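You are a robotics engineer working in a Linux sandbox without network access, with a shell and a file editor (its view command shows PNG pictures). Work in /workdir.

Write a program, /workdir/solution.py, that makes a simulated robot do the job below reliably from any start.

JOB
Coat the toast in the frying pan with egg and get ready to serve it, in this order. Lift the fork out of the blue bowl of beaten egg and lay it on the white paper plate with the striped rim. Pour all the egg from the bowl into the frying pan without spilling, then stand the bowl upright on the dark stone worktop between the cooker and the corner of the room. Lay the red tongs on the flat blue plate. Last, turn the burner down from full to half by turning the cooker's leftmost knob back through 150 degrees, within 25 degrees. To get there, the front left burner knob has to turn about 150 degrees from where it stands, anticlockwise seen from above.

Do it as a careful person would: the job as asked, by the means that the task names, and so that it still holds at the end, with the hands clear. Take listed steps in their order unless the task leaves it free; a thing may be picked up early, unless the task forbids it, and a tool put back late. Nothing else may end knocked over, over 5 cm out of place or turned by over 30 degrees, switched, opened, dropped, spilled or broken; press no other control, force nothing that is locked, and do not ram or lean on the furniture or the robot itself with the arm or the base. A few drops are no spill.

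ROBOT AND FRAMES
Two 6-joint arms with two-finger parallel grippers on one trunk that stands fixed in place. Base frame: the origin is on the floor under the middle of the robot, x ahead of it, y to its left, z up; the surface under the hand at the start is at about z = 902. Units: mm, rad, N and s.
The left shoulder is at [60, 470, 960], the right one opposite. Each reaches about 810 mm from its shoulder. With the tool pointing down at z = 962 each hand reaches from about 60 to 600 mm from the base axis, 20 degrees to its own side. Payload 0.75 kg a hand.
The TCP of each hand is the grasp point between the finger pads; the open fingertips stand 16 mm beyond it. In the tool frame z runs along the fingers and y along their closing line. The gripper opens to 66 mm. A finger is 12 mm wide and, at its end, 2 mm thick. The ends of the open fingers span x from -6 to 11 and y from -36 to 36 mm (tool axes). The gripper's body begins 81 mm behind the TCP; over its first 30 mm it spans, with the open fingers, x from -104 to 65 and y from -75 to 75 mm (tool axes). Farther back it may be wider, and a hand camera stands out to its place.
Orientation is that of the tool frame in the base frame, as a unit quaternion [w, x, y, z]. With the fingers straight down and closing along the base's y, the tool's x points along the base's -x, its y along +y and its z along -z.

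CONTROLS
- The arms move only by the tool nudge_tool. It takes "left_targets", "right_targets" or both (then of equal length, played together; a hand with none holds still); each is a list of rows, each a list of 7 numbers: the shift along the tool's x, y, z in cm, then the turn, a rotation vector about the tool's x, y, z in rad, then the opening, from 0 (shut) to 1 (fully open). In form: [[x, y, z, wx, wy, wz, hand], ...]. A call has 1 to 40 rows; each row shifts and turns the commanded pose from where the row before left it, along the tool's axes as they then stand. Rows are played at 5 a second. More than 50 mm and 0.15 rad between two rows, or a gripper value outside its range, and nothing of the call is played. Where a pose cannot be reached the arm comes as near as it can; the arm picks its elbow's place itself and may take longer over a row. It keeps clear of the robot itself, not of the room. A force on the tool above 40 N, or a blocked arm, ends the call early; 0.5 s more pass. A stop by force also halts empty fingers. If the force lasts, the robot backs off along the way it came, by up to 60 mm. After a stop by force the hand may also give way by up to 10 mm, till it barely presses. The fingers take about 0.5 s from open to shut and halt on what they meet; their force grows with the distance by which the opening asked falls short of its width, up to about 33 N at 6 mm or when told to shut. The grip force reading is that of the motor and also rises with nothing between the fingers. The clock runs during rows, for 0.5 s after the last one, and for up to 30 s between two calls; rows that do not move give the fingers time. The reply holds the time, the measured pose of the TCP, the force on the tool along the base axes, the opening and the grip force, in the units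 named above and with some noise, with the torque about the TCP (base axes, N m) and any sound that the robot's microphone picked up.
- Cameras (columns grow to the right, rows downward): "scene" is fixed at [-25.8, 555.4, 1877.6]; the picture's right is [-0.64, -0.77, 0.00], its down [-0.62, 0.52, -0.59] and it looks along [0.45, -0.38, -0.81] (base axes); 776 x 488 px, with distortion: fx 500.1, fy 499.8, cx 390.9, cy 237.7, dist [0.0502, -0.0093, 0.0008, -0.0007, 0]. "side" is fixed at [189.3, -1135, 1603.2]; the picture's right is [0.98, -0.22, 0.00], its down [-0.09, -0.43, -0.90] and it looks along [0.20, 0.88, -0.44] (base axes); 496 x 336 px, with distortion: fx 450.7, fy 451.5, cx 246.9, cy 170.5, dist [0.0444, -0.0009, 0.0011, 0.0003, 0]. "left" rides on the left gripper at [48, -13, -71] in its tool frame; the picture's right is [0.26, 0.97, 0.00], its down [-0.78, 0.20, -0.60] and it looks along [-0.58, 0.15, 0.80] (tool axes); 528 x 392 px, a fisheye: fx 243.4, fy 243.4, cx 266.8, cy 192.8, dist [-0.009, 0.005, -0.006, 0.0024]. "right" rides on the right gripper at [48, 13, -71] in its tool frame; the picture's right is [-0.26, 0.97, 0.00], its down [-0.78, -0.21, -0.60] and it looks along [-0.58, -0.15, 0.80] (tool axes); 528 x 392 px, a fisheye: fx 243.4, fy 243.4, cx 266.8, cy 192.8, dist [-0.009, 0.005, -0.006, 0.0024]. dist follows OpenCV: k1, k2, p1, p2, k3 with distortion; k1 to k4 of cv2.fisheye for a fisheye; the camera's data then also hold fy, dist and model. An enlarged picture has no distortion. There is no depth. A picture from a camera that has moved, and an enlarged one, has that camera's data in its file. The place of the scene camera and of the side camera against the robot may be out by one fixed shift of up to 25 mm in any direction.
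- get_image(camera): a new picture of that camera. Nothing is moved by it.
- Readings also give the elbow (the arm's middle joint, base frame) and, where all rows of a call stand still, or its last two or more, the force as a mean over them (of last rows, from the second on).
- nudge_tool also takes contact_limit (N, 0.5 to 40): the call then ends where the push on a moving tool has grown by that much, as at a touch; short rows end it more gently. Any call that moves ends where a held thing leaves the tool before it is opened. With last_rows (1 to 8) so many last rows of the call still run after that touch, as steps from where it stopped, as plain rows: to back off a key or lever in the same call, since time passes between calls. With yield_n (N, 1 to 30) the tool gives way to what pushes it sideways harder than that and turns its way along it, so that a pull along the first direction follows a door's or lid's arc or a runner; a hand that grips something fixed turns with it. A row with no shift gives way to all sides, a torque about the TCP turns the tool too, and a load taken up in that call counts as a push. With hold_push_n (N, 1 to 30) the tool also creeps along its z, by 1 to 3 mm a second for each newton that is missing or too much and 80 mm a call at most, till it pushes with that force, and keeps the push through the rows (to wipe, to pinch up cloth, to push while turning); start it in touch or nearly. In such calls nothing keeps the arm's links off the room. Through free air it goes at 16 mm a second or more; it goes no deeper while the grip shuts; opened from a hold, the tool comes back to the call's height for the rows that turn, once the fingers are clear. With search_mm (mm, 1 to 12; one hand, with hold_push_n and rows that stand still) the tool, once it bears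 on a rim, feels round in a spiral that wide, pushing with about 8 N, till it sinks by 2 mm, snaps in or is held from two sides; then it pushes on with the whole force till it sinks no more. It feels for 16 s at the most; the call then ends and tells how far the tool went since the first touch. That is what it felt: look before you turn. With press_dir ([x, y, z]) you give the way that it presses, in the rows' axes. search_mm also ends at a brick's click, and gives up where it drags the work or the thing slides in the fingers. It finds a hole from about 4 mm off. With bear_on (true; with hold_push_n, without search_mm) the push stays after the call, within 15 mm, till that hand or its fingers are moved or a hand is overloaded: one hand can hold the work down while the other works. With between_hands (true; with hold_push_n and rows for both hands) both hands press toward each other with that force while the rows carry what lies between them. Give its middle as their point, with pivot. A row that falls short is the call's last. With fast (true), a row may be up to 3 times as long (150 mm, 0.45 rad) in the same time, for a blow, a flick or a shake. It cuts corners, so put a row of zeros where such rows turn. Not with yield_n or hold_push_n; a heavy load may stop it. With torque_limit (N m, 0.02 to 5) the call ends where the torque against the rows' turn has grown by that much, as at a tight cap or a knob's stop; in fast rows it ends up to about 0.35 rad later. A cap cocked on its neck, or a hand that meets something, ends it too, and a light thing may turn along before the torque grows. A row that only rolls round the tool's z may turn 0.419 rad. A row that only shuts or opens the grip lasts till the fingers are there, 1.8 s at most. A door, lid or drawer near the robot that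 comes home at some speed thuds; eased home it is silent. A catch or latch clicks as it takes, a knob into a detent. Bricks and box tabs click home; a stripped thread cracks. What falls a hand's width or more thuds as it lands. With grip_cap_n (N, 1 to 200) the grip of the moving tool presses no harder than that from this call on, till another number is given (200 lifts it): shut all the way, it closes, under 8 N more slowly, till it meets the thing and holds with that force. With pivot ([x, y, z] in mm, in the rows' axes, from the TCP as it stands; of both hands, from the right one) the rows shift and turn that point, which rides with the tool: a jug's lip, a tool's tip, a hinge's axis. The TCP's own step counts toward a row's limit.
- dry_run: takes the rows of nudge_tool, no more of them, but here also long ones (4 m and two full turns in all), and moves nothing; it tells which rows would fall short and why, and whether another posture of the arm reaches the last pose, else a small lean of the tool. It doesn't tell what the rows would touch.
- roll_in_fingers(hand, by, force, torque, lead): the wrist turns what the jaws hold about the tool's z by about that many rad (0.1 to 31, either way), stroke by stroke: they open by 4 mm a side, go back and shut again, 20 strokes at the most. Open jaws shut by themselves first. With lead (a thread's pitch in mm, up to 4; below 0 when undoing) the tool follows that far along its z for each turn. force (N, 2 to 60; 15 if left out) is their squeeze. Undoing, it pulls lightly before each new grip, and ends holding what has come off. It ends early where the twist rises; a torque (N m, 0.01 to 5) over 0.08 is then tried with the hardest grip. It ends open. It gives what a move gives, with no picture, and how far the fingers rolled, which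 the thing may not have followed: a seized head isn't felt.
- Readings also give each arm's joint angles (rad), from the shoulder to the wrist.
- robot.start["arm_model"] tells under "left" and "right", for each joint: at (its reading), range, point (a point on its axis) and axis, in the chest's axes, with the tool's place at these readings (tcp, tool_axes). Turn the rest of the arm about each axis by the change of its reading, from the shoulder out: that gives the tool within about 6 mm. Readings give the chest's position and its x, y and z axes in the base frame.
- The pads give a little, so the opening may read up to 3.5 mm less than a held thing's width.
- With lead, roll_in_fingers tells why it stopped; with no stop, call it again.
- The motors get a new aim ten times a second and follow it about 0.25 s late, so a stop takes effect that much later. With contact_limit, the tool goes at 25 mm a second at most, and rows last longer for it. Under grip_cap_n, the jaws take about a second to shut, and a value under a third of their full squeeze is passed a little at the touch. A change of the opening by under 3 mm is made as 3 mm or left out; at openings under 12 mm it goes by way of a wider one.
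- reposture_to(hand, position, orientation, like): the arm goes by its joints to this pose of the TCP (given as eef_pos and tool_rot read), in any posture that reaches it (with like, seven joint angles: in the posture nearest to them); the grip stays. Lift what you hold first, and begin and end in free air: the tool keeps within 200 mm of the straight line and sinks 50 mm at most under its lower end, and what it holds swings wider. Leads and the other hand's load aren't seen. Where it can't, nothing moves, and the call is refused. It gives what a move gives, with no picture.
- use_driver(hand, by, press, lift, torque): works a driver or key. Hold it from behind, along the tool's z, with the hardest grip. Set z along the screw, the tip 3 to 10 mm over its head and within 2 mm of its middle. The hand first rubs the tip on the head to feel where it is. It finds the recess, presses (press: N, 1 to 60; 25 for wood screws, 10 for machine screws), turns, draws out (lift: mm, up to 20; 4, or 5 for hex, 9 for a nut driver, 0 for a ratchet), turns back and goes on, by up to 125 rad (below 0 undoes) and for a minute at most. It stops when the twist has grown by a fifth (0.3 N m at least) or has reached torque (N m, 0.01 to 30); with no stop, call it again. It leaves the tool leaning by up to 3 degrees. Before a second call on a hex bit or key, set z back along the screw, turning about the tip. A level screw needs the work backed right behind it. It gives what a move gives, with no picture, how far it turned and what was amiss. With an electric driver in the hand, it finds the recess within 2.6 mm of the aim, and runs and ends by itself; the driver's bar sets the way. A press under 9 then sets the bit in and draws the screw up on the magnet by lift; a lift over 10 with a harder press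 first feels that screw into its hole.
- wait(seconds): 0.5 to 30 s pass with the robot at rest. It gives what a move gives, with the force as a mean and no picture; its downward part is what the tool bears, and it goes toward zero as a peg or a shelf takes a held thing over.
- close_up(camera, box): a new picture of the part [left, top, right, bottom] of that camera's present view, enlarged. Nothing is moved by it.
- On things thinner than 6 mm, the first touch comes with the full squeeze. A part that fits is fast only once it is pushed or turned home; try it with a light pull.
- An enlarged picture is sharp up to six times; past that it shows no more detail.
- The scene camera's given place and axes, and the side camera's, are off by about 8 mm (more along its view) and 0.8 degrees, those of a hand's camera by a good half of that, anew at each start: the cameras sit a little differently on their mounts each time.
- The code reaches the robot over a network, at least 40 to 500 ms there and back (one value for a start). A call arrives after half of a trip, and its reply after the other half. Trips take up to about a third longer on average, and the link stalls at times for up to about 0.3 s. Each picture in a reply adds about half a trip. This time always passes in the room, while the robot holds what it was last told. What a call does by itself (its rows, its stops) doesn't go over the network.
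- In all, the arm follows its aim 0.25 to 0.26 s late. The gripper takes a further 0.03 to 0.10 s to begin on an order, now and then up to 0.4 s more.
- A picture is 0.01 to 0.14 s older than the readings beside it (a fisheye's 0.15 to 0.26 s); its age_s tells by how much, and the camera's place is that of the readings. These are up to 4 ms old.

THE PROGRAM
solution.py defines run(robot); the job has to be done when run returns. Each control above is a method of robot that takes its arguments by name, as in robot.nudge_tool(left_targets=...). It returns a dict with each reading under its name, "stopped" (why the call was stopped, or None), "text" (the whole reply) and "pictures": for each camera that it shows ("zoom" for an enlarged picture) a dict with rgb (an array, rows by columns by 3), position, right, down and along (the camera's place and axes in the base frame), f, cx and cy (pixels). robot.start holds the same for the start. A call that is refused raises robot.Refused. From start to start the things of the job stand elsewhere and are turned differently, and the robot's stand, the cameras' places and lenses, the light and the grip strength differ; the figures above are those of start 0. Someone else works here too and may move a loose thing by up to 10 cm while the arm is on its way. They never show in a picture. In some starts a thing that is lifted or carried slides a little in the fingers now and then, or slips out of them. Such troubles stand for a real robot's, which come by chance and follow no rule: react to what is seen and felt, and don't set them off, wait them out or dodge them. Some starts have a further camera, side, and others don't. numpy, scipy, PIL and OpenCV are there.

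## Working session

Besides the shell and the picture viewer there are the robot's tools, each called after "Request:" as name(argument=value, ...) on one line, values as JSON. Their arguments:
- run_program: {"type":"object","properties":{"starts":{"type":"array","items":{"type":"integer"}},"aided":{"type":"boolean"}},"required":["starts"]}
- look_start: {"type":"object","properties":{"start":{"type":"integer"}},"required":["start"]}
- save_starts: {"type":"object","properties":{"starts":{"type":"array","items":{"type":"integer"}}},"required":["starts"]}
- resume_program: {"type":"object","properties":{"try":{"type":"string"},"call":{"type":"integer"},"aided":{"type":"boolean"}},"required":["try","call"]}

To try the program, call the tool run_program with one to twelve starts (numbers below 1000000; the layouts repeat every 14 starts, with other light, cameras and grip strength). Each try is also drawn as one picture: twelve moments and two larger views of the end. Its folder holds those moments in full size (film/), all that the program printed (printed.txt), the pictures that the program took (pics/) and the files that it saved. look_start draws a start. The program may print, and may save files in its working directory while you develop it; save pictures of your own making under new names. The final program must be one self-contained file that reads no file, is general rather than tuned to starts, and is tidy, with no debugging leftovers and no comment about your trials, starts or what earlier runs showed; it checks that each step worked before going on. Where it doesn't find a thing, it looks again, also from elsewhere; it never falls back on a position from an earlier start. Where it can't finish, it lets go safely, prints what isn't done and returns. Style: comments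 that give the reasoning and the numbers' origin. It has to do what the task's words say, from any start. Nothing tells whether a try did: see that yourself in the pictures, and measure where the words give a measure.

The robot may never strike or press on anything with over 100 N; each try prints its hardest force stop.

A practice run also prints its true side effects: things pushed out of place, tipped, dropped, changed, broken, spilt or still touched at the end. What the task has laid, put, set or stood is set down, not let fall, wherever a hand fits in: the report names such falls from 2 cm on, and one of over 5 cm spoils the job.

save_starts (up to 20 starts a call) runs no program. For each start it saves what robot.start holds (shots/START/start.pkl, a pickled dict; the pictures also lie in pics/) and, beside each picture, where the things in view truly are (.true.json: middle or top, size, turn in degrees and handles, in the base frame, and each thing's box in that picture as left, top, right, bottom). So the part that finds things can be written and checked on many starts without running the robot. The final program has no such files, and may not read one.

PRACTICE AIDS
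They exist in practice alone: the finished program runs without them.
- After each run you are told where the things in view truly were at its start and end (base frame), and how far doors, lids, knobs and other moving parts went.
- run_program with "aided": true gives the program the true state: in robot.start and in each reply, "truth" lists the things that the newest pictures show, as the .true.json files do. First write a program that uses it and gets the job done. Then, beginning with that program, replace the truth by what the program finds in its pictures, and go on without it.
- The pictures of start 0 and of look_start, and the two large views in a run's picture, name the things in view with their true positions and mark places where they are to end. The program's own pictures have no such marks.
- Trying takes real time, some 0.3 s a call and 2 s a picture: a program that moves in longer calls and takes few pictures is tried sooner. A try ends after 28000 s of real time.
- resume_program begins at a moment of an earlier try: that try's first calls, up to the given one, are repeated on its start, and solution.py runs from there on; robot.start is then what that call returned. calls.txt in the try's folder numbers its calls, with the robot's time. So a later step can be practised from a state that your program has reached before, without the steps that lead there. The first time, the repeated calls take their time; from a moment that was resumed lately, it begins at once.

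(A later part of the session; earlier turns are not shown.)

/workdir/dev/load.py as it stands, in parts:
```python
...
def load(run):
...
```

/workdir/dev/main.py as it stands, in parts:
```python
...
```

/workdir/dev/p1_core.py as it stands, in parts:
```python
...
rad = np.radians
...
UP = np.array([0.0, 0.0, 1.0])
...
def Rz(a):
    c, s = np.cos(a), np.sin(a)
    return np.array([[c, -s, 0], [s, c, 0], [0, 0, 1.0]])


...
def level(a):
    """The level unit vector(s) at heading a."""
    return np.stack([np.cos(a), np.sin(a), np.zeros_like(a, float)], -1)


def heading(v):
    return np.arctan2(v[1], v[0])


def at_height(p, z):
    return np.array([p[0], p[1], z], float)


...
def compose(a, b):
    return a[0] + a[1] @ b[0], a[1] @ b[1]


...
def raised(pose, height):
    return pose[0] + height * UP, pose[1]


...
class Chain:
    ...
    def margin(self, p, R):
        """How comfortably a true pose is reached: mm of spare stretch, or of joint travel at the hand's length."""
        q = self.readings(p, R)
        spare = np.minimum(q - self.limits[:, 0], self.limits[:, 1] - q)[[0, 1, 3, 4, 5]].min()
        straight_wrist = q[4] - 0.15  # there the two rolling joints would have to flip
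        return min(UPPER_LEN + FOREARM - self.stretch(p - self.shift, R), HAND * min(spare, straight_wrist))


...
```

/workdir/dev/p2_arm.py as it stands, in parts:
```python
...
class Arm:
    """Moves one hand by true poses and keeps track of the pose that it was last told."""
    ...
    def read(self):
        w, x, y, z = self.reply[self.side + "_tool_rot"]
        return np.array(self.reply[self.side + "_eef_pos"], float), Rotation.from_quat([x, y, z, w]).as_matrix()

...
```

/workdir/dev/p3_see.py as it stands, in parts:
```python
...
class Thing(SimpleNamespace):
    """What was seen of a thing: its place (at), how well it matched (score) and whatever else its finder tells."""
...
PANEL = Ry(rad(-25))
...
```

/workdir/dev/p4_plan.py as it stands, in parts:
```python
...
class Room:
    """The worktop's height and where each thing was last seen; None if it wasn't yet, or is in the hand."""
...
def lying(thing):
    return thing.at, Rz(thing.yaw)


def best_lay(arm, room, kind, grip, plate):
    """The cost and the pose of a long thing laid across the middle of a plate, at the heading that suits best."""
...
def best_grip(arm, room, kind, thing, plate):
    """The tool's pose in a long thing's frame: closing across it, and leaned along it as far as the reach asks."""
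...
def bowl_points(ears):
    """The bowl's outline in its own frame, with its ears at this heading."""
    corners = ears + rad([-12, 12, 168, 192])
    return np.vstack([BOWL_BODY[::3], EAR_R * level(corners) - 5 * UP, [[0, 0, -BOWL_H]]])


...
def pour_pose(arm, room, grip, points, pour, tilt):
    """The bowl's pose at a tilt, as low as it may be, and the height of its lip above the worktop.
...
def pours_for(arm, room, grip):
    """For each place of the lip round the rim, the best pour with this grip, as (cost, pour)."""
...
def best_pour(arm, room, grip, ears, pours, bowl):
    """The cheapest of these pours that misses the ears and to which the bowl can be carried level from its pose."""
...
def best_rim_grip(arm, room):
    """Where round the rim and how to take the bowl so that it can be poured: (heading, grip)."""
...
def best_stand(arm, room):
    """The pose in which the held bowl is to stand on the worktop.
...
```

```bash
                gap = room.clearance(placed(pose, arm.held.points))
                if gap > 10:
                    cost += 2 * lack(gap, 35) + room.comfort(arm, compose(pose, arm.held.grip), HOVER)
                    best = min(best, (cost, pose), key=lambda b: b[0])
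    if best[0] == np.inf:
        raise Failed("no free place for the bowl is within reach")
    return best[1]


KNOB_OPENING = 34.0  # the bar is 15 mm thick


def best_turn(arm, room, by):
    """The tool's poses for turning the knob's bar by this angle, with the way in before and the way out after.

    The pan's handle may overhang the knob at the height of the fingers' rail. The tool then leans away from it
    and spins about its own axis, while its pads rock on the bar.
    """
    knob, best = room.knob, (np.inf, None)
    angles = knob.pointer + np.linspace(0, by, int(abs(by) / rad(12)) + 2)
    for lean, lean_to, flip in box_points(rad([0, 8, 16, 24]), rad(np.arange(0, 360, 30)), (0, np.pi)):
        if 60 * lean > best[0] or (lean_to and not lean):
            continue
        # The pads meet the bar 7 mm below its top; the fingertips then stay 4 mm above the knob's round base.
        contact = knob.at + (BAR_H - 7) * knob.axes[:, 2]
        poses = [(contact - 9 * R[:, 2], R) for R in (knob.axes @ tool_down(a + flip, lean, lean_to) for a in angles)]
        way_in, way_out = ([(p - back * R[:, 2], R) for back in (25, 50, 100)] for p, R in (poses[0], poses[-1]))
        poses = way_in[::-1] + poses + way_out
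        rolls = [arm.chain.readings(*pose)[5] for pose in poses]
        spare = min(arm.chain.margin(*pose) for pose in poses)
        gap = room.clearance(np.vstack([np.vstack([hand_points(arm, pose), finger_points(pose, KNOB_OPENING)])
                                        for pose in poses]))
        if spare > 5 and gap > 6 and np.ptp(rolls) < abs(by) + 1:  # the last joint mustn't pass its end
            cost = 60 * lean + 2 * lack(spare, 30) + 3 * lack(gap, 22)
            if cost < best[0]: NOTES['turn'] = (cost, np.degrees(lean), np.degrees(lean_to), flip, spare, gap)  #DEV
            best = min(best, (cost, poses), key=lambda b: b[0])
    if best[0] == np.inf:
        raise Failed("the pan's handle is in the way of the knob")
    SAY('turn', np.degrees(by), np.array(NOTES['turn']))  #DEV
    return best[1]
E
rm dev/p4_look.py dev/p5_plan.py
cat > dev/p5_move.py <<'E'


# ---------------------------------------------------------------- getting about and looking

def travel(arm, room, goal, gap=35.0, **pace):
    """Go to a pose, lifting on the way as far as it takes for the hand and its load to pass over everything."""
    stops, path, lifts = [arm.pose, goal], [], []
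    joints = [arm.chain.readings(*pose) for pose in stops]
    if abs(joints[1][5] - joints[0][5]) > rad(150):  # the short way round might pass the last joint's end
        stops.insert(1, arm.chain.forward(np.mean(joints, axis=0))[:2])
    for a, b in zip(stops, stops[1:]):
        n = int(max(apart(a, b) / [29, 0.115])) + 1  # about a row at the usual pace
        path += [between(a, b, k / n) for k in range(n + 1)]
    for pose in path:
        points = [hand_points(arm, pose), finger_points(pose, arm.opening)]
        if arm.held:
            points.append(placed(compose(pose, invert(arm.held.grip)), arm.held.points))
        lifts.append(max(0.0, room.rise(np.vstack(points), gap)))
    path = [drawn_in(arm, raised(pose, lift)) for pose, lift in zip(path, ndimage.maximum_filter1d(lifts, 3))]
    arm.move(path + [goal], **pace)


def drawn_in(arm, pose):
    """The pose, drawn in level towards the shoulder where the arm would be within 20 mm of straight."""
    w = pose[0] - HAND * pose[1][:, 2] - arm.chain.shoulder
    excess = norm(w[:2]) - np.sqrt(max((UPPER_LEN + FOREARM - 20) ** 2 - w[2] ** 2, 1e4))
    return pose[0] - max(0.0, excess) * unit(at_height(w, 0)), pose[1]


# The left hand's round (the right one's is its mirror image): place above the surface, and yaw, lean and the
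# lean's heading in degrees. It stays 200 mm up, and turns and leans every way so that each joint's error shows.
ROUND = [((330, 130, 230), (0, 0, 0)), ((400, 90, 230), (-20, 20, -20)), ((470, 60, 210), (-40, 35, -40)),
         ((440, 170, 220), (-10, 40, -85)), ((450, 260, 210), (-60, 0, 0)), ((460, 270, 200), (0, 0, 0)),
         ((450, 300, 220), (55, 10, 0)), ((480, 330, 190), (-10, 40, -10)), ((440, 430, 220), (10, 35, 70)),
         ((480, 520, 210), (10, 10, 10)), ((380, 400, 250), (0, 0, 0))]
ROUND_SHIFTS = [(0, 0, 0), (-30, 20, 20), (-15, -20, 40)]
GAZE = unit([-0.31, 0.0, 0.95])  # in the tool's axes: where the camera sees most beside and between the fingers


def look_round(arm, room, shift):
    views, m = [], -arm.chain.mirror
    for (x, y, z), (yaw, lean, lean_to) in ROUND:
        place = np.array([x, m * y, room.top + z]) + shift
        arm.move([(place, tool_down(m * rad(yaw), rad(lean), m * rad(lean_to)))], speed=200, spin=0.7)
        views.append(arm.look())
    return views


def get_bearings(arm, room):
    """Calibrate an arm on a round of pictures, and on further rounds if too few points of the room fit."""
    views = []
    for shift in ROUND_SHIFTS:
        views += look_round(arm, room, shift)
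        fitting = calibrate(arm.chain, views)
        SAY(arm.side, fitting, np.degrees(arm.chain.errors[:6]).round(2).tolist(), arm.chain.errors[6:9])  #DEV
        if (fitting >= 12).sum() >= 8 and np.abs(arm.chain.errors[:6]).max() < rad(12):
            return views
        arm.chain.adopt(np.zeros(12))
        for view in views:
            view.place()
    raise Failed(f"the {arm.side} camera's pictures don't fit together")


def first_sight(arm, room, views, name, find):
    """The best sighting of a thing in the pictures of a round; further rounds are added until there is one."""
    fresh = views
    for shift in ROUND_SHIFTS[1:] + [None]:
        thing = max(filter(None, map(find, fresh)), key=lambda t: t.score, default=None)
        if thing:
            SAY(name, thing)  #DEV
            return thing
        if shift:
            fresh = look_round(arm, room, shift)
            views += fresh
    raise Failed(f"the {name} is not to be seen")


def viewpoint(arm, target, distance, aside=0.0, lean=0.0):
    """A pose that shows the target from a distance, facing aside from straight out; it leans as the reach asks."""
    facing = heading(target - arm.chain.shoulder) + aside
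    camera = np.array([48.0, 13 * arm.chain.mirror, -71.0])
    for lean in np.arange(lean, rad(70), rad(5)):
        R = tool_down(facing, lean, facing)
        pose = target - R @ (camera + distance * GAZE), R
        if arm.chain.margin(*pose) > 35:
            break
    return drawn_in(arm, pose)


def look_for(arm, room, name, find, near, distance):
    """Find a thing again near where it was: from straight on, from both sides, and at last on a whole round."""
    arm.opening = FULL_OPEN
    for farther, aside in (0, 0.0), (0, 0.0), (60, 0.6), (60, -0.6), (0, 0.0):
        travel(arm, room, viewpoint(arm, near, distance + farther, aside))
        thing = find(arm.look(), near)
        SAY(name, thing)  #DEV
        if thing and level_gap(thing.at, near) < 40:  # farther off it was seen from the side, and less exactly
            return thing
        if thing:
            near = thing.at
        elif aside < 0:
            near = first_sight(arm, room, [], name, lambda view: find(view, near)).at
    raise Failed(f"the {name} is not to be seen")


def look_at_knob(arm, room):
    """See the knob along its axis, or from beside that where glare or the pan's handle hides its marks."""
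    arm.opening = FULL_OPEN
    # The knobs are on the cooker's front, a hand's length nearer than the pan's rim.
    near = room.knob.at if room.knob else at_height(room.pan.at - [PAN_R + 120, -50, 0], room.top - 20)
    for facing, shift in (0, 0), (0, 0), (-35, 0), (35, 0), (0, 120), (0, -120), (-60, 0):
        aside = rad(facing) - heading(near - arm.chain.shoulder)
        travel(arm, room, viewpoint(arm, near + [0, shift, 0], 260, aside, rad(7)))
        view = arm.look()
        lamp = find_lamp(view, room.top, near, 40 + 200 * (room.knob is None))
        near = lamp.at - PANEL @ MARKS[0] if lamp and not room.knob else near
        knob = find_knob(view, near)
        SAY('knob', lamp, knob and (knob.at, np.degrees(knob.pointer), knob.score), norm(find_knob.debug[0], axis=1))  #DEV
        if knob:
            room.knob, room.handle = knob, find_handle(view, room.pan) or room.handle
            return
    raise Failed("the knob is not to be seen")


def park(arm, room):
    arm.opening = FULL_OPEN
    travel(arm, room, (arm.chain.shoulder * [0, 0.8, 0] + [300, 0, room.top + 230], DOWN))
E
cat > dev/main.py <<'E'


# ---------------------------------------------------------------- taking and putting down

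def take(arm, pose, opening, held):
    """From HOVER above: come down on a thing, shut the fingers, and lift it a little to see that it comes along."""
    arm.opening = opening
    for height, speed in (35, 80), (0, 50):
        arm.move([raised(pose, height)], speed=speed)
        arm.settle()
    arm.grip(0.0, rows=3)
    held.taken_at, arm.held = pose, held
    try:
        arm.move([raised(pose, 20)], speed=40)
    except Slipped:
        arm.grip(opening)
        arm.move([raised(pose, HOVER)], speed=80)
        raise


def put_down(arm, pose, opening):
    """Lower the held thing until it rests, with the tool at about this pose; then let go and rise."""
    arm.move([raised(pose, 15)], speed=70)
    arm.settle()
    # The aim lies 5 mm too deep, so that the thing surely rests; the soft joints make some 7 N of that.
    arm.follow([raised(pose, -5)], speed=25, free=False)
    arm.held = None
    arm.grip(opening, rows=2)
    arm.move([raised(pose, HOVER)], speed=80)


# The long things. height: of the gripped part above the worktop, and on_plate: more when their ends rest on a
# plate's rim. grip_at: along them from the middle, at their balance. depth: from the TCP down to the gripped part.
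FORK = SimpleNamespace(name="fork", find=find_fork, plate="paper", find_plate=find_paper_plate, height=FORK_H,
                       on_plate=10.0, grip_at=0.0, depth=5.0, opening=30.0, seen_from=190.0,
                       points=box_points((-68, 0, 68), (-11, 11), [-19]))
TONGS = SimpleNamespace(name="tongs", find=find_tongs, plate="plate", find_plate=find_blue_plate, height=TONGS_H,
                        on_plate=14.0, grip_at=-30.0, depth=8.0, opening=FULL_OPEN, seen_from=270.0,
                        points=np.array([[u, s * (23 + 0.107 * u), -15] for u in range(-140, 141, 40) for s in (-1, 1)]))


def spot(view, room, kind, near):
    """Find the fork or the tongs in a picture: on their plate, in the egg, or else on the bare top."""
    plate = getattr(room, kind.plate)
    if level_gap(near, plate.at) < 150:
        plate = kind.find_plate(view, room.top, plate.at, 130)
        if plate:
            setattr(room, kind.plate, plate)
            thing = kind.find(view, room.top + kind.on_plate, plate.at, 60)
            if thing:
                return thing
    if kind is FORK and level_gap(near, room.bowl.at) < 150:
        bowl = find_bowl(view, room.top, room.bowl.at, 130)
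        if bowl:
            room.bowl = bowl
            thing = find_fork(view, room.top, bowl.at, 45, in_egg=True)
            if thing or level_gap(near, bowl.at) < BOWL_R:
                return thing
    return kind.find(view, room.top, near, 130)


def pick_up(arm, room, kind, thing):
    """Take a long thing, unless it is no longer where it was seen; says whether it did."""
    grip = best_grip(arm, room, kind, thing, getattr(room, kind.plate))
    travel(arm, room, raised(compose(lying(thing), grip), HOVER), gap=25)
    now = spot(arm.look(), room, kind, thing.at)
    SAY('grip', grip[0], 'hover', now)  #DEV
    if not now or level_gap(now.at, thing.at) > 25 or abs(wrap(now.yaw - thing.yaw, np.pi)) > rad(15):
        return False
    # From here the fingers hide one end, so this picture tells the place across the thing better than along it.
    along = level(thing.yaw)
    pose = now.at - along * (along @ (now.at - thing.at)), Rz(thing.yaw + wrap(now.yaw - thing.yaw, np.pi))
    take(arm, compose(pose, grip), kind.opening, Thing(grip=grip, points=kind.points, opening=kind.opening))
    return True


def put_on_plate(arm, room, kind):
    """Carry the held thing over its plate, follow the plate if it was moved meanwhile, and lay the thing down."""
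    plate, grip = getattr(room, kind.plate), arm.held.grip
    for _ in range(4):
        cost, pose = best_lay(arm, room, kind, grip, plate)
        SAY('lay', cost, pose and np.degrees(heading(pose[1][:, 0])))  #DEV
        if cost == np.inf:
            break
        travel(arm, room, raised(compose(pose, grip), 50), gap=25)
        seen = kind.find_plate(arm.look(), room.top, plate.at, 130)
        SAY('plate', seen)  #DEV
        if seen and level_gap(seen.at, plate.at) < 20:
            setattr(room, kind.plate, seen)
            return put_down(arm, compose((at_height(seen.at, pose[0][2]), pose[1]), grip), kind.opening)
        plate = seen or look_past_load(arm, room, kind, plate)
        setattr(room, kind.plate, plate)
    put_back(arm, room)  # to be taken anew, with a grip that suits the plate's new place


def look_past_load(arm, room, kind, plate):
    """The shut fingers hide much of the picture, so look from higher up with the plate well to one side of them."""
    p, R = arm.pose
    for side in (-1, 1):
        travel(arm, room, drawn_in(arm, (p + 110 * UP + 90 * side * R[:, 1] + 40 * unit(at_height(R[:, 0], 0)), R)))
        seen = kind.find_plate(arm.look(), room.top, plate.at, 150)
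        SAY('plate from above', seen)  #DEV
        if seen:
            return seen
    return plate


def put_back(arm, room):
    travel(arm, room, raised(arm.held.taken_at, HOVER), gap=25, speed=80, spin=0.3)
    put_down(arm, arm.held.taken_at, arm.held.opening)


def lay_on_plate(arm, room, kind, near):
    """Take the thing and lay it on its plate, again if need be, until it is seen to lie there."""
    for _ in range(7):
        thing = look_for(arm, room, kind.name, lambda view, near: spot(view, room, kind, near), near, kind.seen_from)
        if level_gap(thing.at, getattr(room, kind.plate).at) < 30:
            return
        try:
            if pick_up(arm, room, kind, thing):
                put_on_plate(arm, room, kind)
                thing = Thing(at=at_height(arm.pose[0], thing.at[2]))
            near = thing.at
        except Slipped:
            near = at_height(arm.pose[0], thing.at[2])
            SAY('slipped', near)  #DEV
    raise Failed(f"the {kind.name} won't stay on the plate")


# ---------------------------------------------------------------- the steps

def survey(left, right, room):
    """Calibrate both arms and find the things, each in the pictures of the arm that is to work there."""
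    for arm in left, right:
        views = get_bearings(arm, room)
        ahead = np.array([520, -200 * arm.chain.mirror, 0])  # the middle of what the arm reaches

        def sight(name, find):
            return first_sight(arm, room, views, name, lambda view: find(view, room.top, ahead, 480))

        if arm is left:
            room.bowl = sight("bowl", find_bowl)
            room.top = room.bowl.at[2] - BOWL_H
            room.paper, room.pan = sight("paper plate", find_paper_plate), sight("pan", find_pan)
            room.handle = first_sight(arm, room, views, "pan's handle", lambda view: find_handle(view, room.pan))
            look_at_knob(arm, room)
            park(arm, room)
        else:
            room.plate = sight("blue plate", find_blue_plate)
            room.tongs = first_sight(arm, room, views, "tongs",
                                     lambda view: find_tongs(view, room.top, room.plate.at, 280))


def find_bowl_again(arm, room):
    room.bowl = look_for(arm, room, "bowl", lambda view, near: find_bowl(view, room.top, near, 150), room.bowl.at, 200)


def lay_fork(left, right, room):
    find_bowl_again(left, room)
    room.top = room.bowl.at[2] - BOWL_H
    lay_on_plate(left, room, FORK, at_height(room.bowl.at, room.top + FORK_H))


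def lift_bowl(arm, room):
    for _ in range(5):
        find_bowl_again(arm, room)
        yaw, grip = best_rim_grip(arm, room)
        travel(arm, room, raised(compose((room.bowl.at, Rz(yaw)), grip), HOVER), gap=25)
        now = find_bowl(arm.look(), room.top, room.bowl.at, 40)
        SAY('hover', now)  #DEV
        if now and level_gap(now.at, room.bowl.at) < 8:
            bowl, ears = room.bowl, room.bowl.ears - yaw
            try:
                room.bowl = None
                return take(arm, compose((bowl.at, Rz(yaw)), grip), 36.0,
                            Thing(grip=grip, points=bowl_points(ears), ears=ears, opening=36.0))
            except Slipped:
                room.bowl = bowl
    raise Failed("the bowl can't be gripped")


def watch_pan(arm, room, aside=0.0):
    """Put the right camera where it sees the pan and what is held over it, with the hand 250 mm from both."""
    travel(arm, room, viewpoint(arm, room.pan.at + 40 * UP, 350, rad(25) + aside, rad(40)))
    return arm.look()


def check_held_bowl(arm, view):
    """See how the bowl sits in the fingers. If it has slid or swung there, take that as the grip; says whether."""
    grip = arm.held.grip
    bowl = compose(arm.pose, invert(grip))
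    for swing in 0.0, -0.3, 0.3:
        about_grip = compose((grip[0], turn([swing, 0, 0])), (-grip[0], np.eye(3)))
        seen = fit_held_bowl(view, compose(bowl, about_grip))
        if seen:
            # The fingers pin the wall, so only its slide and its swing count. Under 6 mm and 6 degrees those are
            # no more than the two arms' frames differ by.
            p, R = compose(invert(bowl), seen)
            slide, tilt = (p + R @ grip[0] - grip[0])[2], rotvec(R) * [1, 1, 0]
            SAY('held bowl', p, slide, np.degrees(tilt))  #DEV
            if abs(slide) < 6 and norm(tilt) < rad(6):
                return False
            now = compose((grip[0] + slide * UP, turn(tilt)), (-grip[0], np.eye(3)))
            arm.held.grip = compose(invert(now), grip)
            return True
    SAY('held bowl not seen')  #DEV
    return False


def carry_to_pan(left, right, room):
    """Bring the bowl level to where the pour starts, until neither the pan nor the grip is seen to have changed."""
    for aside in 0.0, 0.0, -0.4, 0.3, 0.0:
        held = left.held
        bowl = compose(left.pose, invert(held.grip))
        cost, pour = best_pour(left, room, held.grip, held.ears, pours_for(left, room, held.grip),
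                               (at_height(bowl[0], room.top + BOWL_H + HOVER), Rz(heading(bowl[1][:, 0]))))
        SAY('pour', cost, pour and (np.degrees(pour[:2]), pour[2]))  #DEV
        if cost == np.inf:
            return None
        start = pour_pose(left, room, held.grip, held.points, pour, 0.0)[0]
        travel(left, room, compose(start, held.grip), gap=24, speed=70, spin=0.3)  # slowly: the egg mustn't slop
        left.settle(5)
        view = watch_pan(right, room, aside) if aside else right.look()
        changed, pan = check_held_bowl(left, view), find_pan(view, room.top, room.pan.at, 130)
        SAY('pan', pan)  #DEV
        if pan and level_gap(pan.at, room.pan.at) > 15:
            room.pan, room.handle = pan, find_handle(view, pan) or room.handle
        elif pan and not changed:
            return pour
    raise Failed("the pan is not to be seen")


def tip_bowl(left, right, room, pour):
    """Tip the bowl about its lip, let it run out, and tip it back."""
    def poses(tilts):
        return [compose(pour_pose(left, room, left.held.grip, left.held.points, pour, tilt)[0], left.held.grip)
                for tilt in tilts]

    tilts = np.linspace(0, LAST_TILT, 19)
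    if DRY: tilts = tilts / 12  #DEV
    # In stages, so that the joints' lag is learned afresh; the slow pace keeps the stream thin.
    for stage in np.array_split(tilts[1:], 5):
        left.move(poses(stage), speed=60, spin=0.16, rest=0)
    left.move([left.goal], rest=10)
    right.look()  #DEV
    left.move(poses(tilts[-2::-2]), speed=100, spin=0.5)


def pour_egg(left, right, room):
    watch_pan(right, room)
    for _ in range(3):
        if not left.held:
            lift_bowl(left, room)
        try:
            pour = carry_to_pan(left, right, room)
            if not pour:  # the pan was moved to where this grip doesn't reach
                stand_bowl(left, right, room)
                continue
            tip_bowl(left, right, room, pour)
        except Slipped:
            room.bowl = Thing(at=at_height(left.pose[0], room.top + BOWL_H), ears=0.0)
            continue
        floor = compose(compose(left.pose, invert(left.held.grip)), (-50 * UP, np.eye(3)))
        view = right.look()
        check_held_bowl(left, view)
        left_in_bowl = egg_share(left.look(), floor, 65)
        in_pan = egg_share(view, (at_height(room.pan.at, room.top + 12), np.eye(3)), 90)
        SAY('egg', left_in_bowl, in_pan)  #DEV
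        if DRY: return  #DEV
        if not left_in_bowl > 0.15 and in_pan > 0.2:
            return
    raise Failed("the egg isn't all in the pan")


def stand_bowl(left, right, room):
    """Stand the bowl on the worktop, and see that it stands there."""
    try:
        pose, held = best_stand(left, room), left.held
        SAY('stand', pose[0], np.degrees(heading(pose[1][:, 0])))  #DEV
        travel(left, room, raised(compose(pose, held.grip), 50), gap=24, speed=90, spin=0.4)
        put_down(left, compose(pose, held.grip), held.opening)
        room.bowl = Thing(at=pose[0], ears=heading(pose[1][:, 0]) + held.ears)
    except Slipped:
        room.bowl = Thing(at=at_height(left.pose[0], room.top + BOWL_H), ears=0.0)
    find_bowl_again(left, room)
    if room.bowl.at[1] < room.knob.at[1] + 100 + 78 or abs(room.bowl.at[2] - room.top - BOWL_H) > 10:
        raise Failed("the bowl doesn't stand on the worktop")


def lay_tongs(left, right, room):
    lay_on_plate(right, room, TONGS, room.tongs.at)
    park(right, room)


def turn_knob(left, right, room):
    """Turn the knob by 150 degrees, and correct until its pointer is seen within 8 of that."""
    look_at_knob(left, room)
    target = room.knob.pointer + rad(150)
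    for _ in range(4):
        poses = best_turn(left, room, wrap(target - room.knob.pointer))
        travel(left, room, poses[0], gap=20)
        left.opening = KNOB_OPENING
        for pose in poses[2:4]:
            left.move([pose], speed=60)
            left.settle()
        left.grip(0.0, rows=3)
        if 8 < left.width < 24:  # else the fingers have missed the bar, or hold the round base
            left.follow(poses[4:-3], spin=0.5, free=False)
            way_out = [(left.pose[0] - back * left.pose[1][:, 2], left.pose[1]) for back in (25, 100)]
        else:
            way_out = poses[2::-1]
        left.grip(KNOB_OPENING, rows=2)
        left.move(way_out, speed=80)
        look_at_knob(left, room)
        if abs(wrap(target - room.knob.pointer)) < rad(8):
            return
    if abs(wrap(target - room.knob.pointer)) > rad(20):
        raise Failed("the knob doesn't follow the fingers")


STEPS = [("finding the things", survey), ("laying the fork on the paper plate", lay_fork),
         ("pouring the egg into the pan", pour_egg), ("standing the bowl on the worktop", stand_bowl),
         ("laying the tongs on the blue plate", lay_tongs), ("turning the burner down", turn_knob)]


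def let_go(arm, room):
    """Put back whatever the hand still holds, and take the hand out of the way."""
    if arm.held:
        put_back(arm, room)
    if room.handle:
        park(arm, room)


def run(robot):
    left, right, room = Arm(robot, "left"), Arm(robot, "right"), Room()
    for number, (name, step) in enumerate(STEPS):
        try:
            SAY('STEP', name)  #DEV
            step(left, right, room)
        except (Failed, robot.Refused) as trouble:
            print(f"Stopped while {name}: {trouble}.")
            print("Not done:", "; ".join(name for name, _ in STEPS[number:]))
            break
    for arm in left, right:
        try:
            let_go(arm, room)
        except (Failed, Slipped, robot.Refused) as trouble:
            print(f"The {arm.side} hand could not be taken clear: {trouble}")
_run = run  #DEV
def run(robot):  #DEV
    try: _run(robot)  #DEV
    except Exception: traceback.print_exc()  #DEV
    finally: DUMP()  #DEV
E
python3 -c "import numpy; print(numpy.__version__)"; python3 dev/build.py dev/main.py && wc solution.py
```

```text
2.3.5
 1530  9853 75382 solution.py
```

```bash
cd /workdir; cat > dev/plantest.py <<'E'
exec(open('/workdir/dev/load.py').read())
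exec(open('/workdir/dev/main.py').read())
import json
def layout(s):
    d={}
    for f in glob.glob(f'/workdir/shots/{s}/pics/*.true.json'):
        for t in json.load(open(f))['things']: d[t['name']]=t
    r=Room(); r.top=914.; c=lambda n,z: at_height(d[n]['centre'],914+z)
    r.bowl=Thing(at=c('plastic bowl',57),ears=rad(d['plastic bowl']['yaw'])); r.paper=Thing(at=c('paper plate',12)); r.plate=Thing(at=c('side plate',18))
    y=rad(d['frying pan']['yaw']); r.pan=Thing(at=c('frying pan',53)-87*level(y)); r.handle=Thing(yaw=y)
    r.knob=Thing(at=np.array(d['front left burner knob']['pivot']),axes=PANEL,pointer=rad(60))
    r.tongs=Thing(at=c('tongs',15)-[15,0,0],yaw=rad(-90)); r.fork=Thing(at=c('plastic bowl',22),yaw=rad(-6 if s else -175))
    return r
class Rb: start=_st
def arms():
    L,Rr=Arm(Rb,'left'),Arm(Rb,'right')
    return L,Rr
SAY=lambda *a: None
def lean_of(g): return np.degrees(np.arcsin(g[1][0,2])).round(), int(g[1][1,1]<0)
def test(room,tag=''):
    L,Rr=arms(); out=[tag]
    for arm,kind,th,pl in ((L,FORK,room.fork,room.paper),(Rr,TONGS,room.tongs,room.plate)):
        t=time.time()
        try:
            g=best_grip(arm,room,kind,th,pl); c,p=best_lay(arm,room,kind,g,pl)
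            out.append(f"{kind.name} lean,flip={lean_of(g)} m={arm.chain.margin(*raised(compose(lying(th),g),80)):.0f} lay c={c:.0f} yaw={np.degrees(heading(p[1][:,0])):.0f} roll={np.degrees(np.arcsin(p[1][2,1])):.0f} m={arm.chain.margin(*raised(compose(p,g),50)):.0f} {time.time()-t:.1f}s")
        except Failed as e: out.append(str(e))
    t=time.time()
    try:
        yaw,g=best_rim_grip(L,room); t1=time.time()-t; b=room.bowl; room.bowl=None; ears=b.ears-yaw
        c,pour=best_pour(L,room,g,ears,pours_for(L,room,g),(b.at+80*UP,Rz(yaw))); P=bowl_points(ears)
        hs=[pour_pose(L,room,g,P,pour,a) for a in rad([0,11,22,33,44,66,100])]
        out.append(f"\n    bowl yaw={np.degrees(yaw):.0f} lean={np.degrees(np.arcsin(g[0][1]/12)):.0f} camz={g[1][2,0]:.1f} c={c:.0f} pour={np.degrees(pour[:2])},{pour[2]} h={np.array([h for _,h in hs]).round()} m={np.array([L.chain.margin(*compose(p,g)) for p,_ in hs]).round()} {t1:.1f}s")
        L.held=Thing(grip=g,points=P); q=compose(hs[0][0],g); L.reply=dict(L.reply,left_eef_pos=q[0],left_tool_rot=np.roll(Rotation.from_matrix(q[1]).as_quat(),1))
        t=time.time(); p=best_stand(L,room); out.append(f"stand {p[0][:2]-room.knob.at[:2]} {np.degrees(heading(p[1][:,0])):.0f} {time.time()-t:.1f}s"); room.bowl=b
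    except Failed as e: out.append(str(e))
    t=time.time()
    try: best_turn(L,room,rad(150)); out.append(f"\n    turn {np.array(NOTES['turn'])} {time.time()-t:.1f}s")
    except Failed as e: out.append(str(e))
    print(*out,sep=' | ')
if __name__=='__main__' and len(sys.argv)==1:
    for s in range(14): test(layout(s),s)
E
python3 dev/plantest.py
```

```text
0 | fork lean,flip=(0.0, 1) m=58 lay c=0 yaw=-165 roll=0 m=86 0.0s | tongs lean,flip=(-36.0, 0) m=137 lay c=15 yaw=-135 roll=0 m=48 0.3s | 
    bowl yaw=100 lean=-30 camz=0.5 c=24 pour=[-135.  120.],45 h=[134. 131. 126. 119. 111.  91. 121.] m=[81. 63. 46. 55. 66. 87. 99.] 1.3s | stand [215. 205.] 105 0.0s | 
    turn [ 59.5  24.  270.    3.1  51.1  10.5] 0.5s
1 | fork lean,flip=(0.0, 0) m=43 lay c=0 yaw=15 roll=0 m=46 0.0s | tongs lean,flip=(12.0, 0) m=110 lay c=2 yaw=45 roll=0 m=69 0.1s | 
    bowl yaw=90 lean=-40 camz=0.6 c=10 pour=[-135.  135.],0 h=[134. 131. 126. 119. 111.  91.  83.] m=[85. 61. 38. 41. 46. 58. 67.] 1.3s | stand [215. 230.] 75 0.0s | the pan's handle is in the way of the knob
2 | fork lean,flip=(0.0, 0) m=43 lay c=0 yaw=0 roll=0 m=139 0.0s | tongs lean,flip=(12.0, 1) m=110 lay c=6 yaw=75 roll=0 m=47 0.1s | 
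    bowl yaw=90 lean=-40 camz=0.6 c=10 pour=[-135.  135.],0 h=[134. 131. 126. 119. 111.  91.  83.] m=[85. 61. 38. 41. 46. 58. 67.] 1.4s | stand [240. 205.] 90 0.0s | the pan's handle is in the way of the knob
3 | fork lean,flip=(12.0, 1) m=40 lay c=2 yaw=-120 roll=0 m=45 0.0s | tongs lean,flip=(12.0, 0) m=74 lay c=1 yaw=0 roll=0 m=57 0.2s | 
    bowl yaw=120 lean=-40 camz=0.6 c=28 pour=[-135.  135.],45 h=[134. 131. 126. 119. 111.  91.  98.] m=[87. 64. 43. 48. 55. 70. 81.] 1.1s | stand [215. 230.] 75 0.0s | the pan's handle is in the way of the knob
4 | fork lean,flip=(12.0, 0) m=40 lay c=0 yaw=0 roll=0 m=68 0.0s | tongs lean,flip=(12.0, 0) m=74 lay c=3 yaw=45 roll=0 m=39 0.2s | 
    bowl yaw=120 lean=-40 camz=0.6 c=28 pour=[-135.  135.],45 h=[134. 131. 126. 119. 111.  91.  98.] m=[87. 64. 43. 48. 55. 70. 81.] 1.0s | stand [215. 230.] 75 0.0s | the pan's handle is in the way of the knob
5 | fork lean,flip=(12.0, 1) m=40 lay c=2 yaw=150 roll=0 m=43 0.0s | tongs lean,flip=(24.0, 0) m=59 lay c=2 yaw=45 roll=0 m=64 0.3s | 
    bowl yaw=120 lean=-40 camz=0.6 c=28 pour=[-135.  135.],45 h=[134. 131. 126. 119. 111.  91.  98.] m=[87. 64. 43. 48. 55. 70. 81.] 1.0s | stand [215. 230.] 75 0.0s | the pan's handle is in the way of the knob
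6 | fork lean,flip=(0.0, 0) m=43 lay c=0 yaw=15 roll=0 m=47 0.0s | tongs lean,flip=(12.0, 0) m=110 lay c=2 yaw=45 roll=0 m=69 0.1s | 
    bowl yaw=90 lean=-40 camz=0.6 c=10 pour=[-135.  135.],0 h=[134. 131. 126. 119. 111.  91.  83.] m=[85. 61. 38. 41. 46. 58. 67.] 1.3s | stand [215. 230.] 75 0.0s | the pan's handle is in the way of the knob
7 | fork lean,flip=(12.0, 1) m=40 lay c=0 yaw=-180 roll=0 m=45 0.0s | tongs lean,flip=(24.0, 1) m=59 lay c=6 yaw=60 roll=0 m=45 0.3s | 
    bowl yaw=120 lean=-40 camz=0.6 c=28 pour=[-135.  135.],45 h=[134. 131. 126. 119. 111.  91.  98.] m=[87. 64. 43. 48. 55. 70. 81.] 1.1s | stand [215. 230.] 105 0.0s | the pan's handle is in the way of the knob
8 | fork lean,flip=(12.0, 0) m=56 lay c=14 yaw=15 roll=0 m=33 0.0s | tongs lean,flip=(-36.0, 0) m=137 lay c=15 yaw=-135 roll=0 m=41 0.4s | 
    bowl yaw=100 lean=-30 camz=0.5 c=18 pour=[-135.  120.],30 h=[134. 131. 126. 119. 111.  90. 123.] m=[78. 59. 41. 49. 59. 79. 88.] 1.3s | stand [215. 230.] 105 0.0s | the pan's handle is in the way of the knob
9 | fork lean,flip=(12.0, 0) m=40 lay c=0 yaw=0 roll=0 m=52 0.0s | tongs lean,flip=(12.0, 0) m=74 lay c=6 yaw=45 roll=0 m=38 0.2s | 
    bowl yaw=120 lean=-40 camz=0.6 c=28 pour=[-135.  135.],45 h=[134. 131. 126. 119. 111.  91.  98.] m=[87. 64. 43. 48. 55. 70. 81.] 1.1s | stand [190. 205.] 90 0.0s | the pan's handle is in the way of the knob
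10 | fork lean,flip=(0.0, 0) m=43 lay c=0 yaw=0 roll=0 m=119 0.0s | tongs lean,flip=(0.0, 0) m=129 lay c=0 yaw=15 roll=0 m=58 0.0s | 
    bowl yaw=90 lean=-40 camz=0.6 c=10 pour=[-135.  135.],0 h=[134. 131. 126. 119. 111.  91.  83.] m=[85. 61. 38. 41. 46. 58. 67.] 1.3s | stand [215. 230.] 75 0.0s | the pan's handle is in the way of the knob
11 | fork lean,flip=(12.0, 0) m=97 lay c=0 yaw=15 roll=0 m=48 0.1s | tongs lean,flip=(12.0, 0) m=82 lay c=2 yaw=60 roll=0 m=44 0.2s | 
    bowl yaw=100 lean=-30 camz=0.5 c=13 pour=[-135.  135.],0 h=[134. 131. 126. 119. 111.  91.  82.] m=[79. 57. 37. 43. 51. 68. 85.] 1.4s | stand [215. 230.] 75 0.0s | the pan's handle is in the way of the knob
12 | fork lean,flip=(24.0, 1) m=34 lay c=7 yaw=45 roll=0 m=48 0.1s | tongs lean,flip=(12.0, 0) m=48 lay c=9 yaw=30 roll=0 m=40 0.3s | 
    bowl yaw=100 lean=-30 camz=0.5 c=18 pour=[-135.  120.],30 h=[134. 131. 126. 119. 111.  90. 123.] m=[78. 59. 41. 49. 59. 79. 88.] 1.3s | stand [215. 230.] 105 0.0s | the pan's handle is in the way of the knob
13 | fork lean,flip=(24.0, 1) m=55 lay c=6 yaw=60 roll=0 m=44 0.1s | tongs lean,flip=(36.0, 0) m=46 lay c=4 yaw=60 roll=0 m=61 0.4s | 
    bowl yaw=120 lean=-40 camz=0.6 c=28 pour=[-135.  135.],45 h=[134. 131. 126. 119. 111.  91.  98.] m=[87. 64. 43. 48. 55. 70. 81.] 1.1s | stand [215. 230.] 75 0.0s | the pan's handle is in the way of the knob
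```

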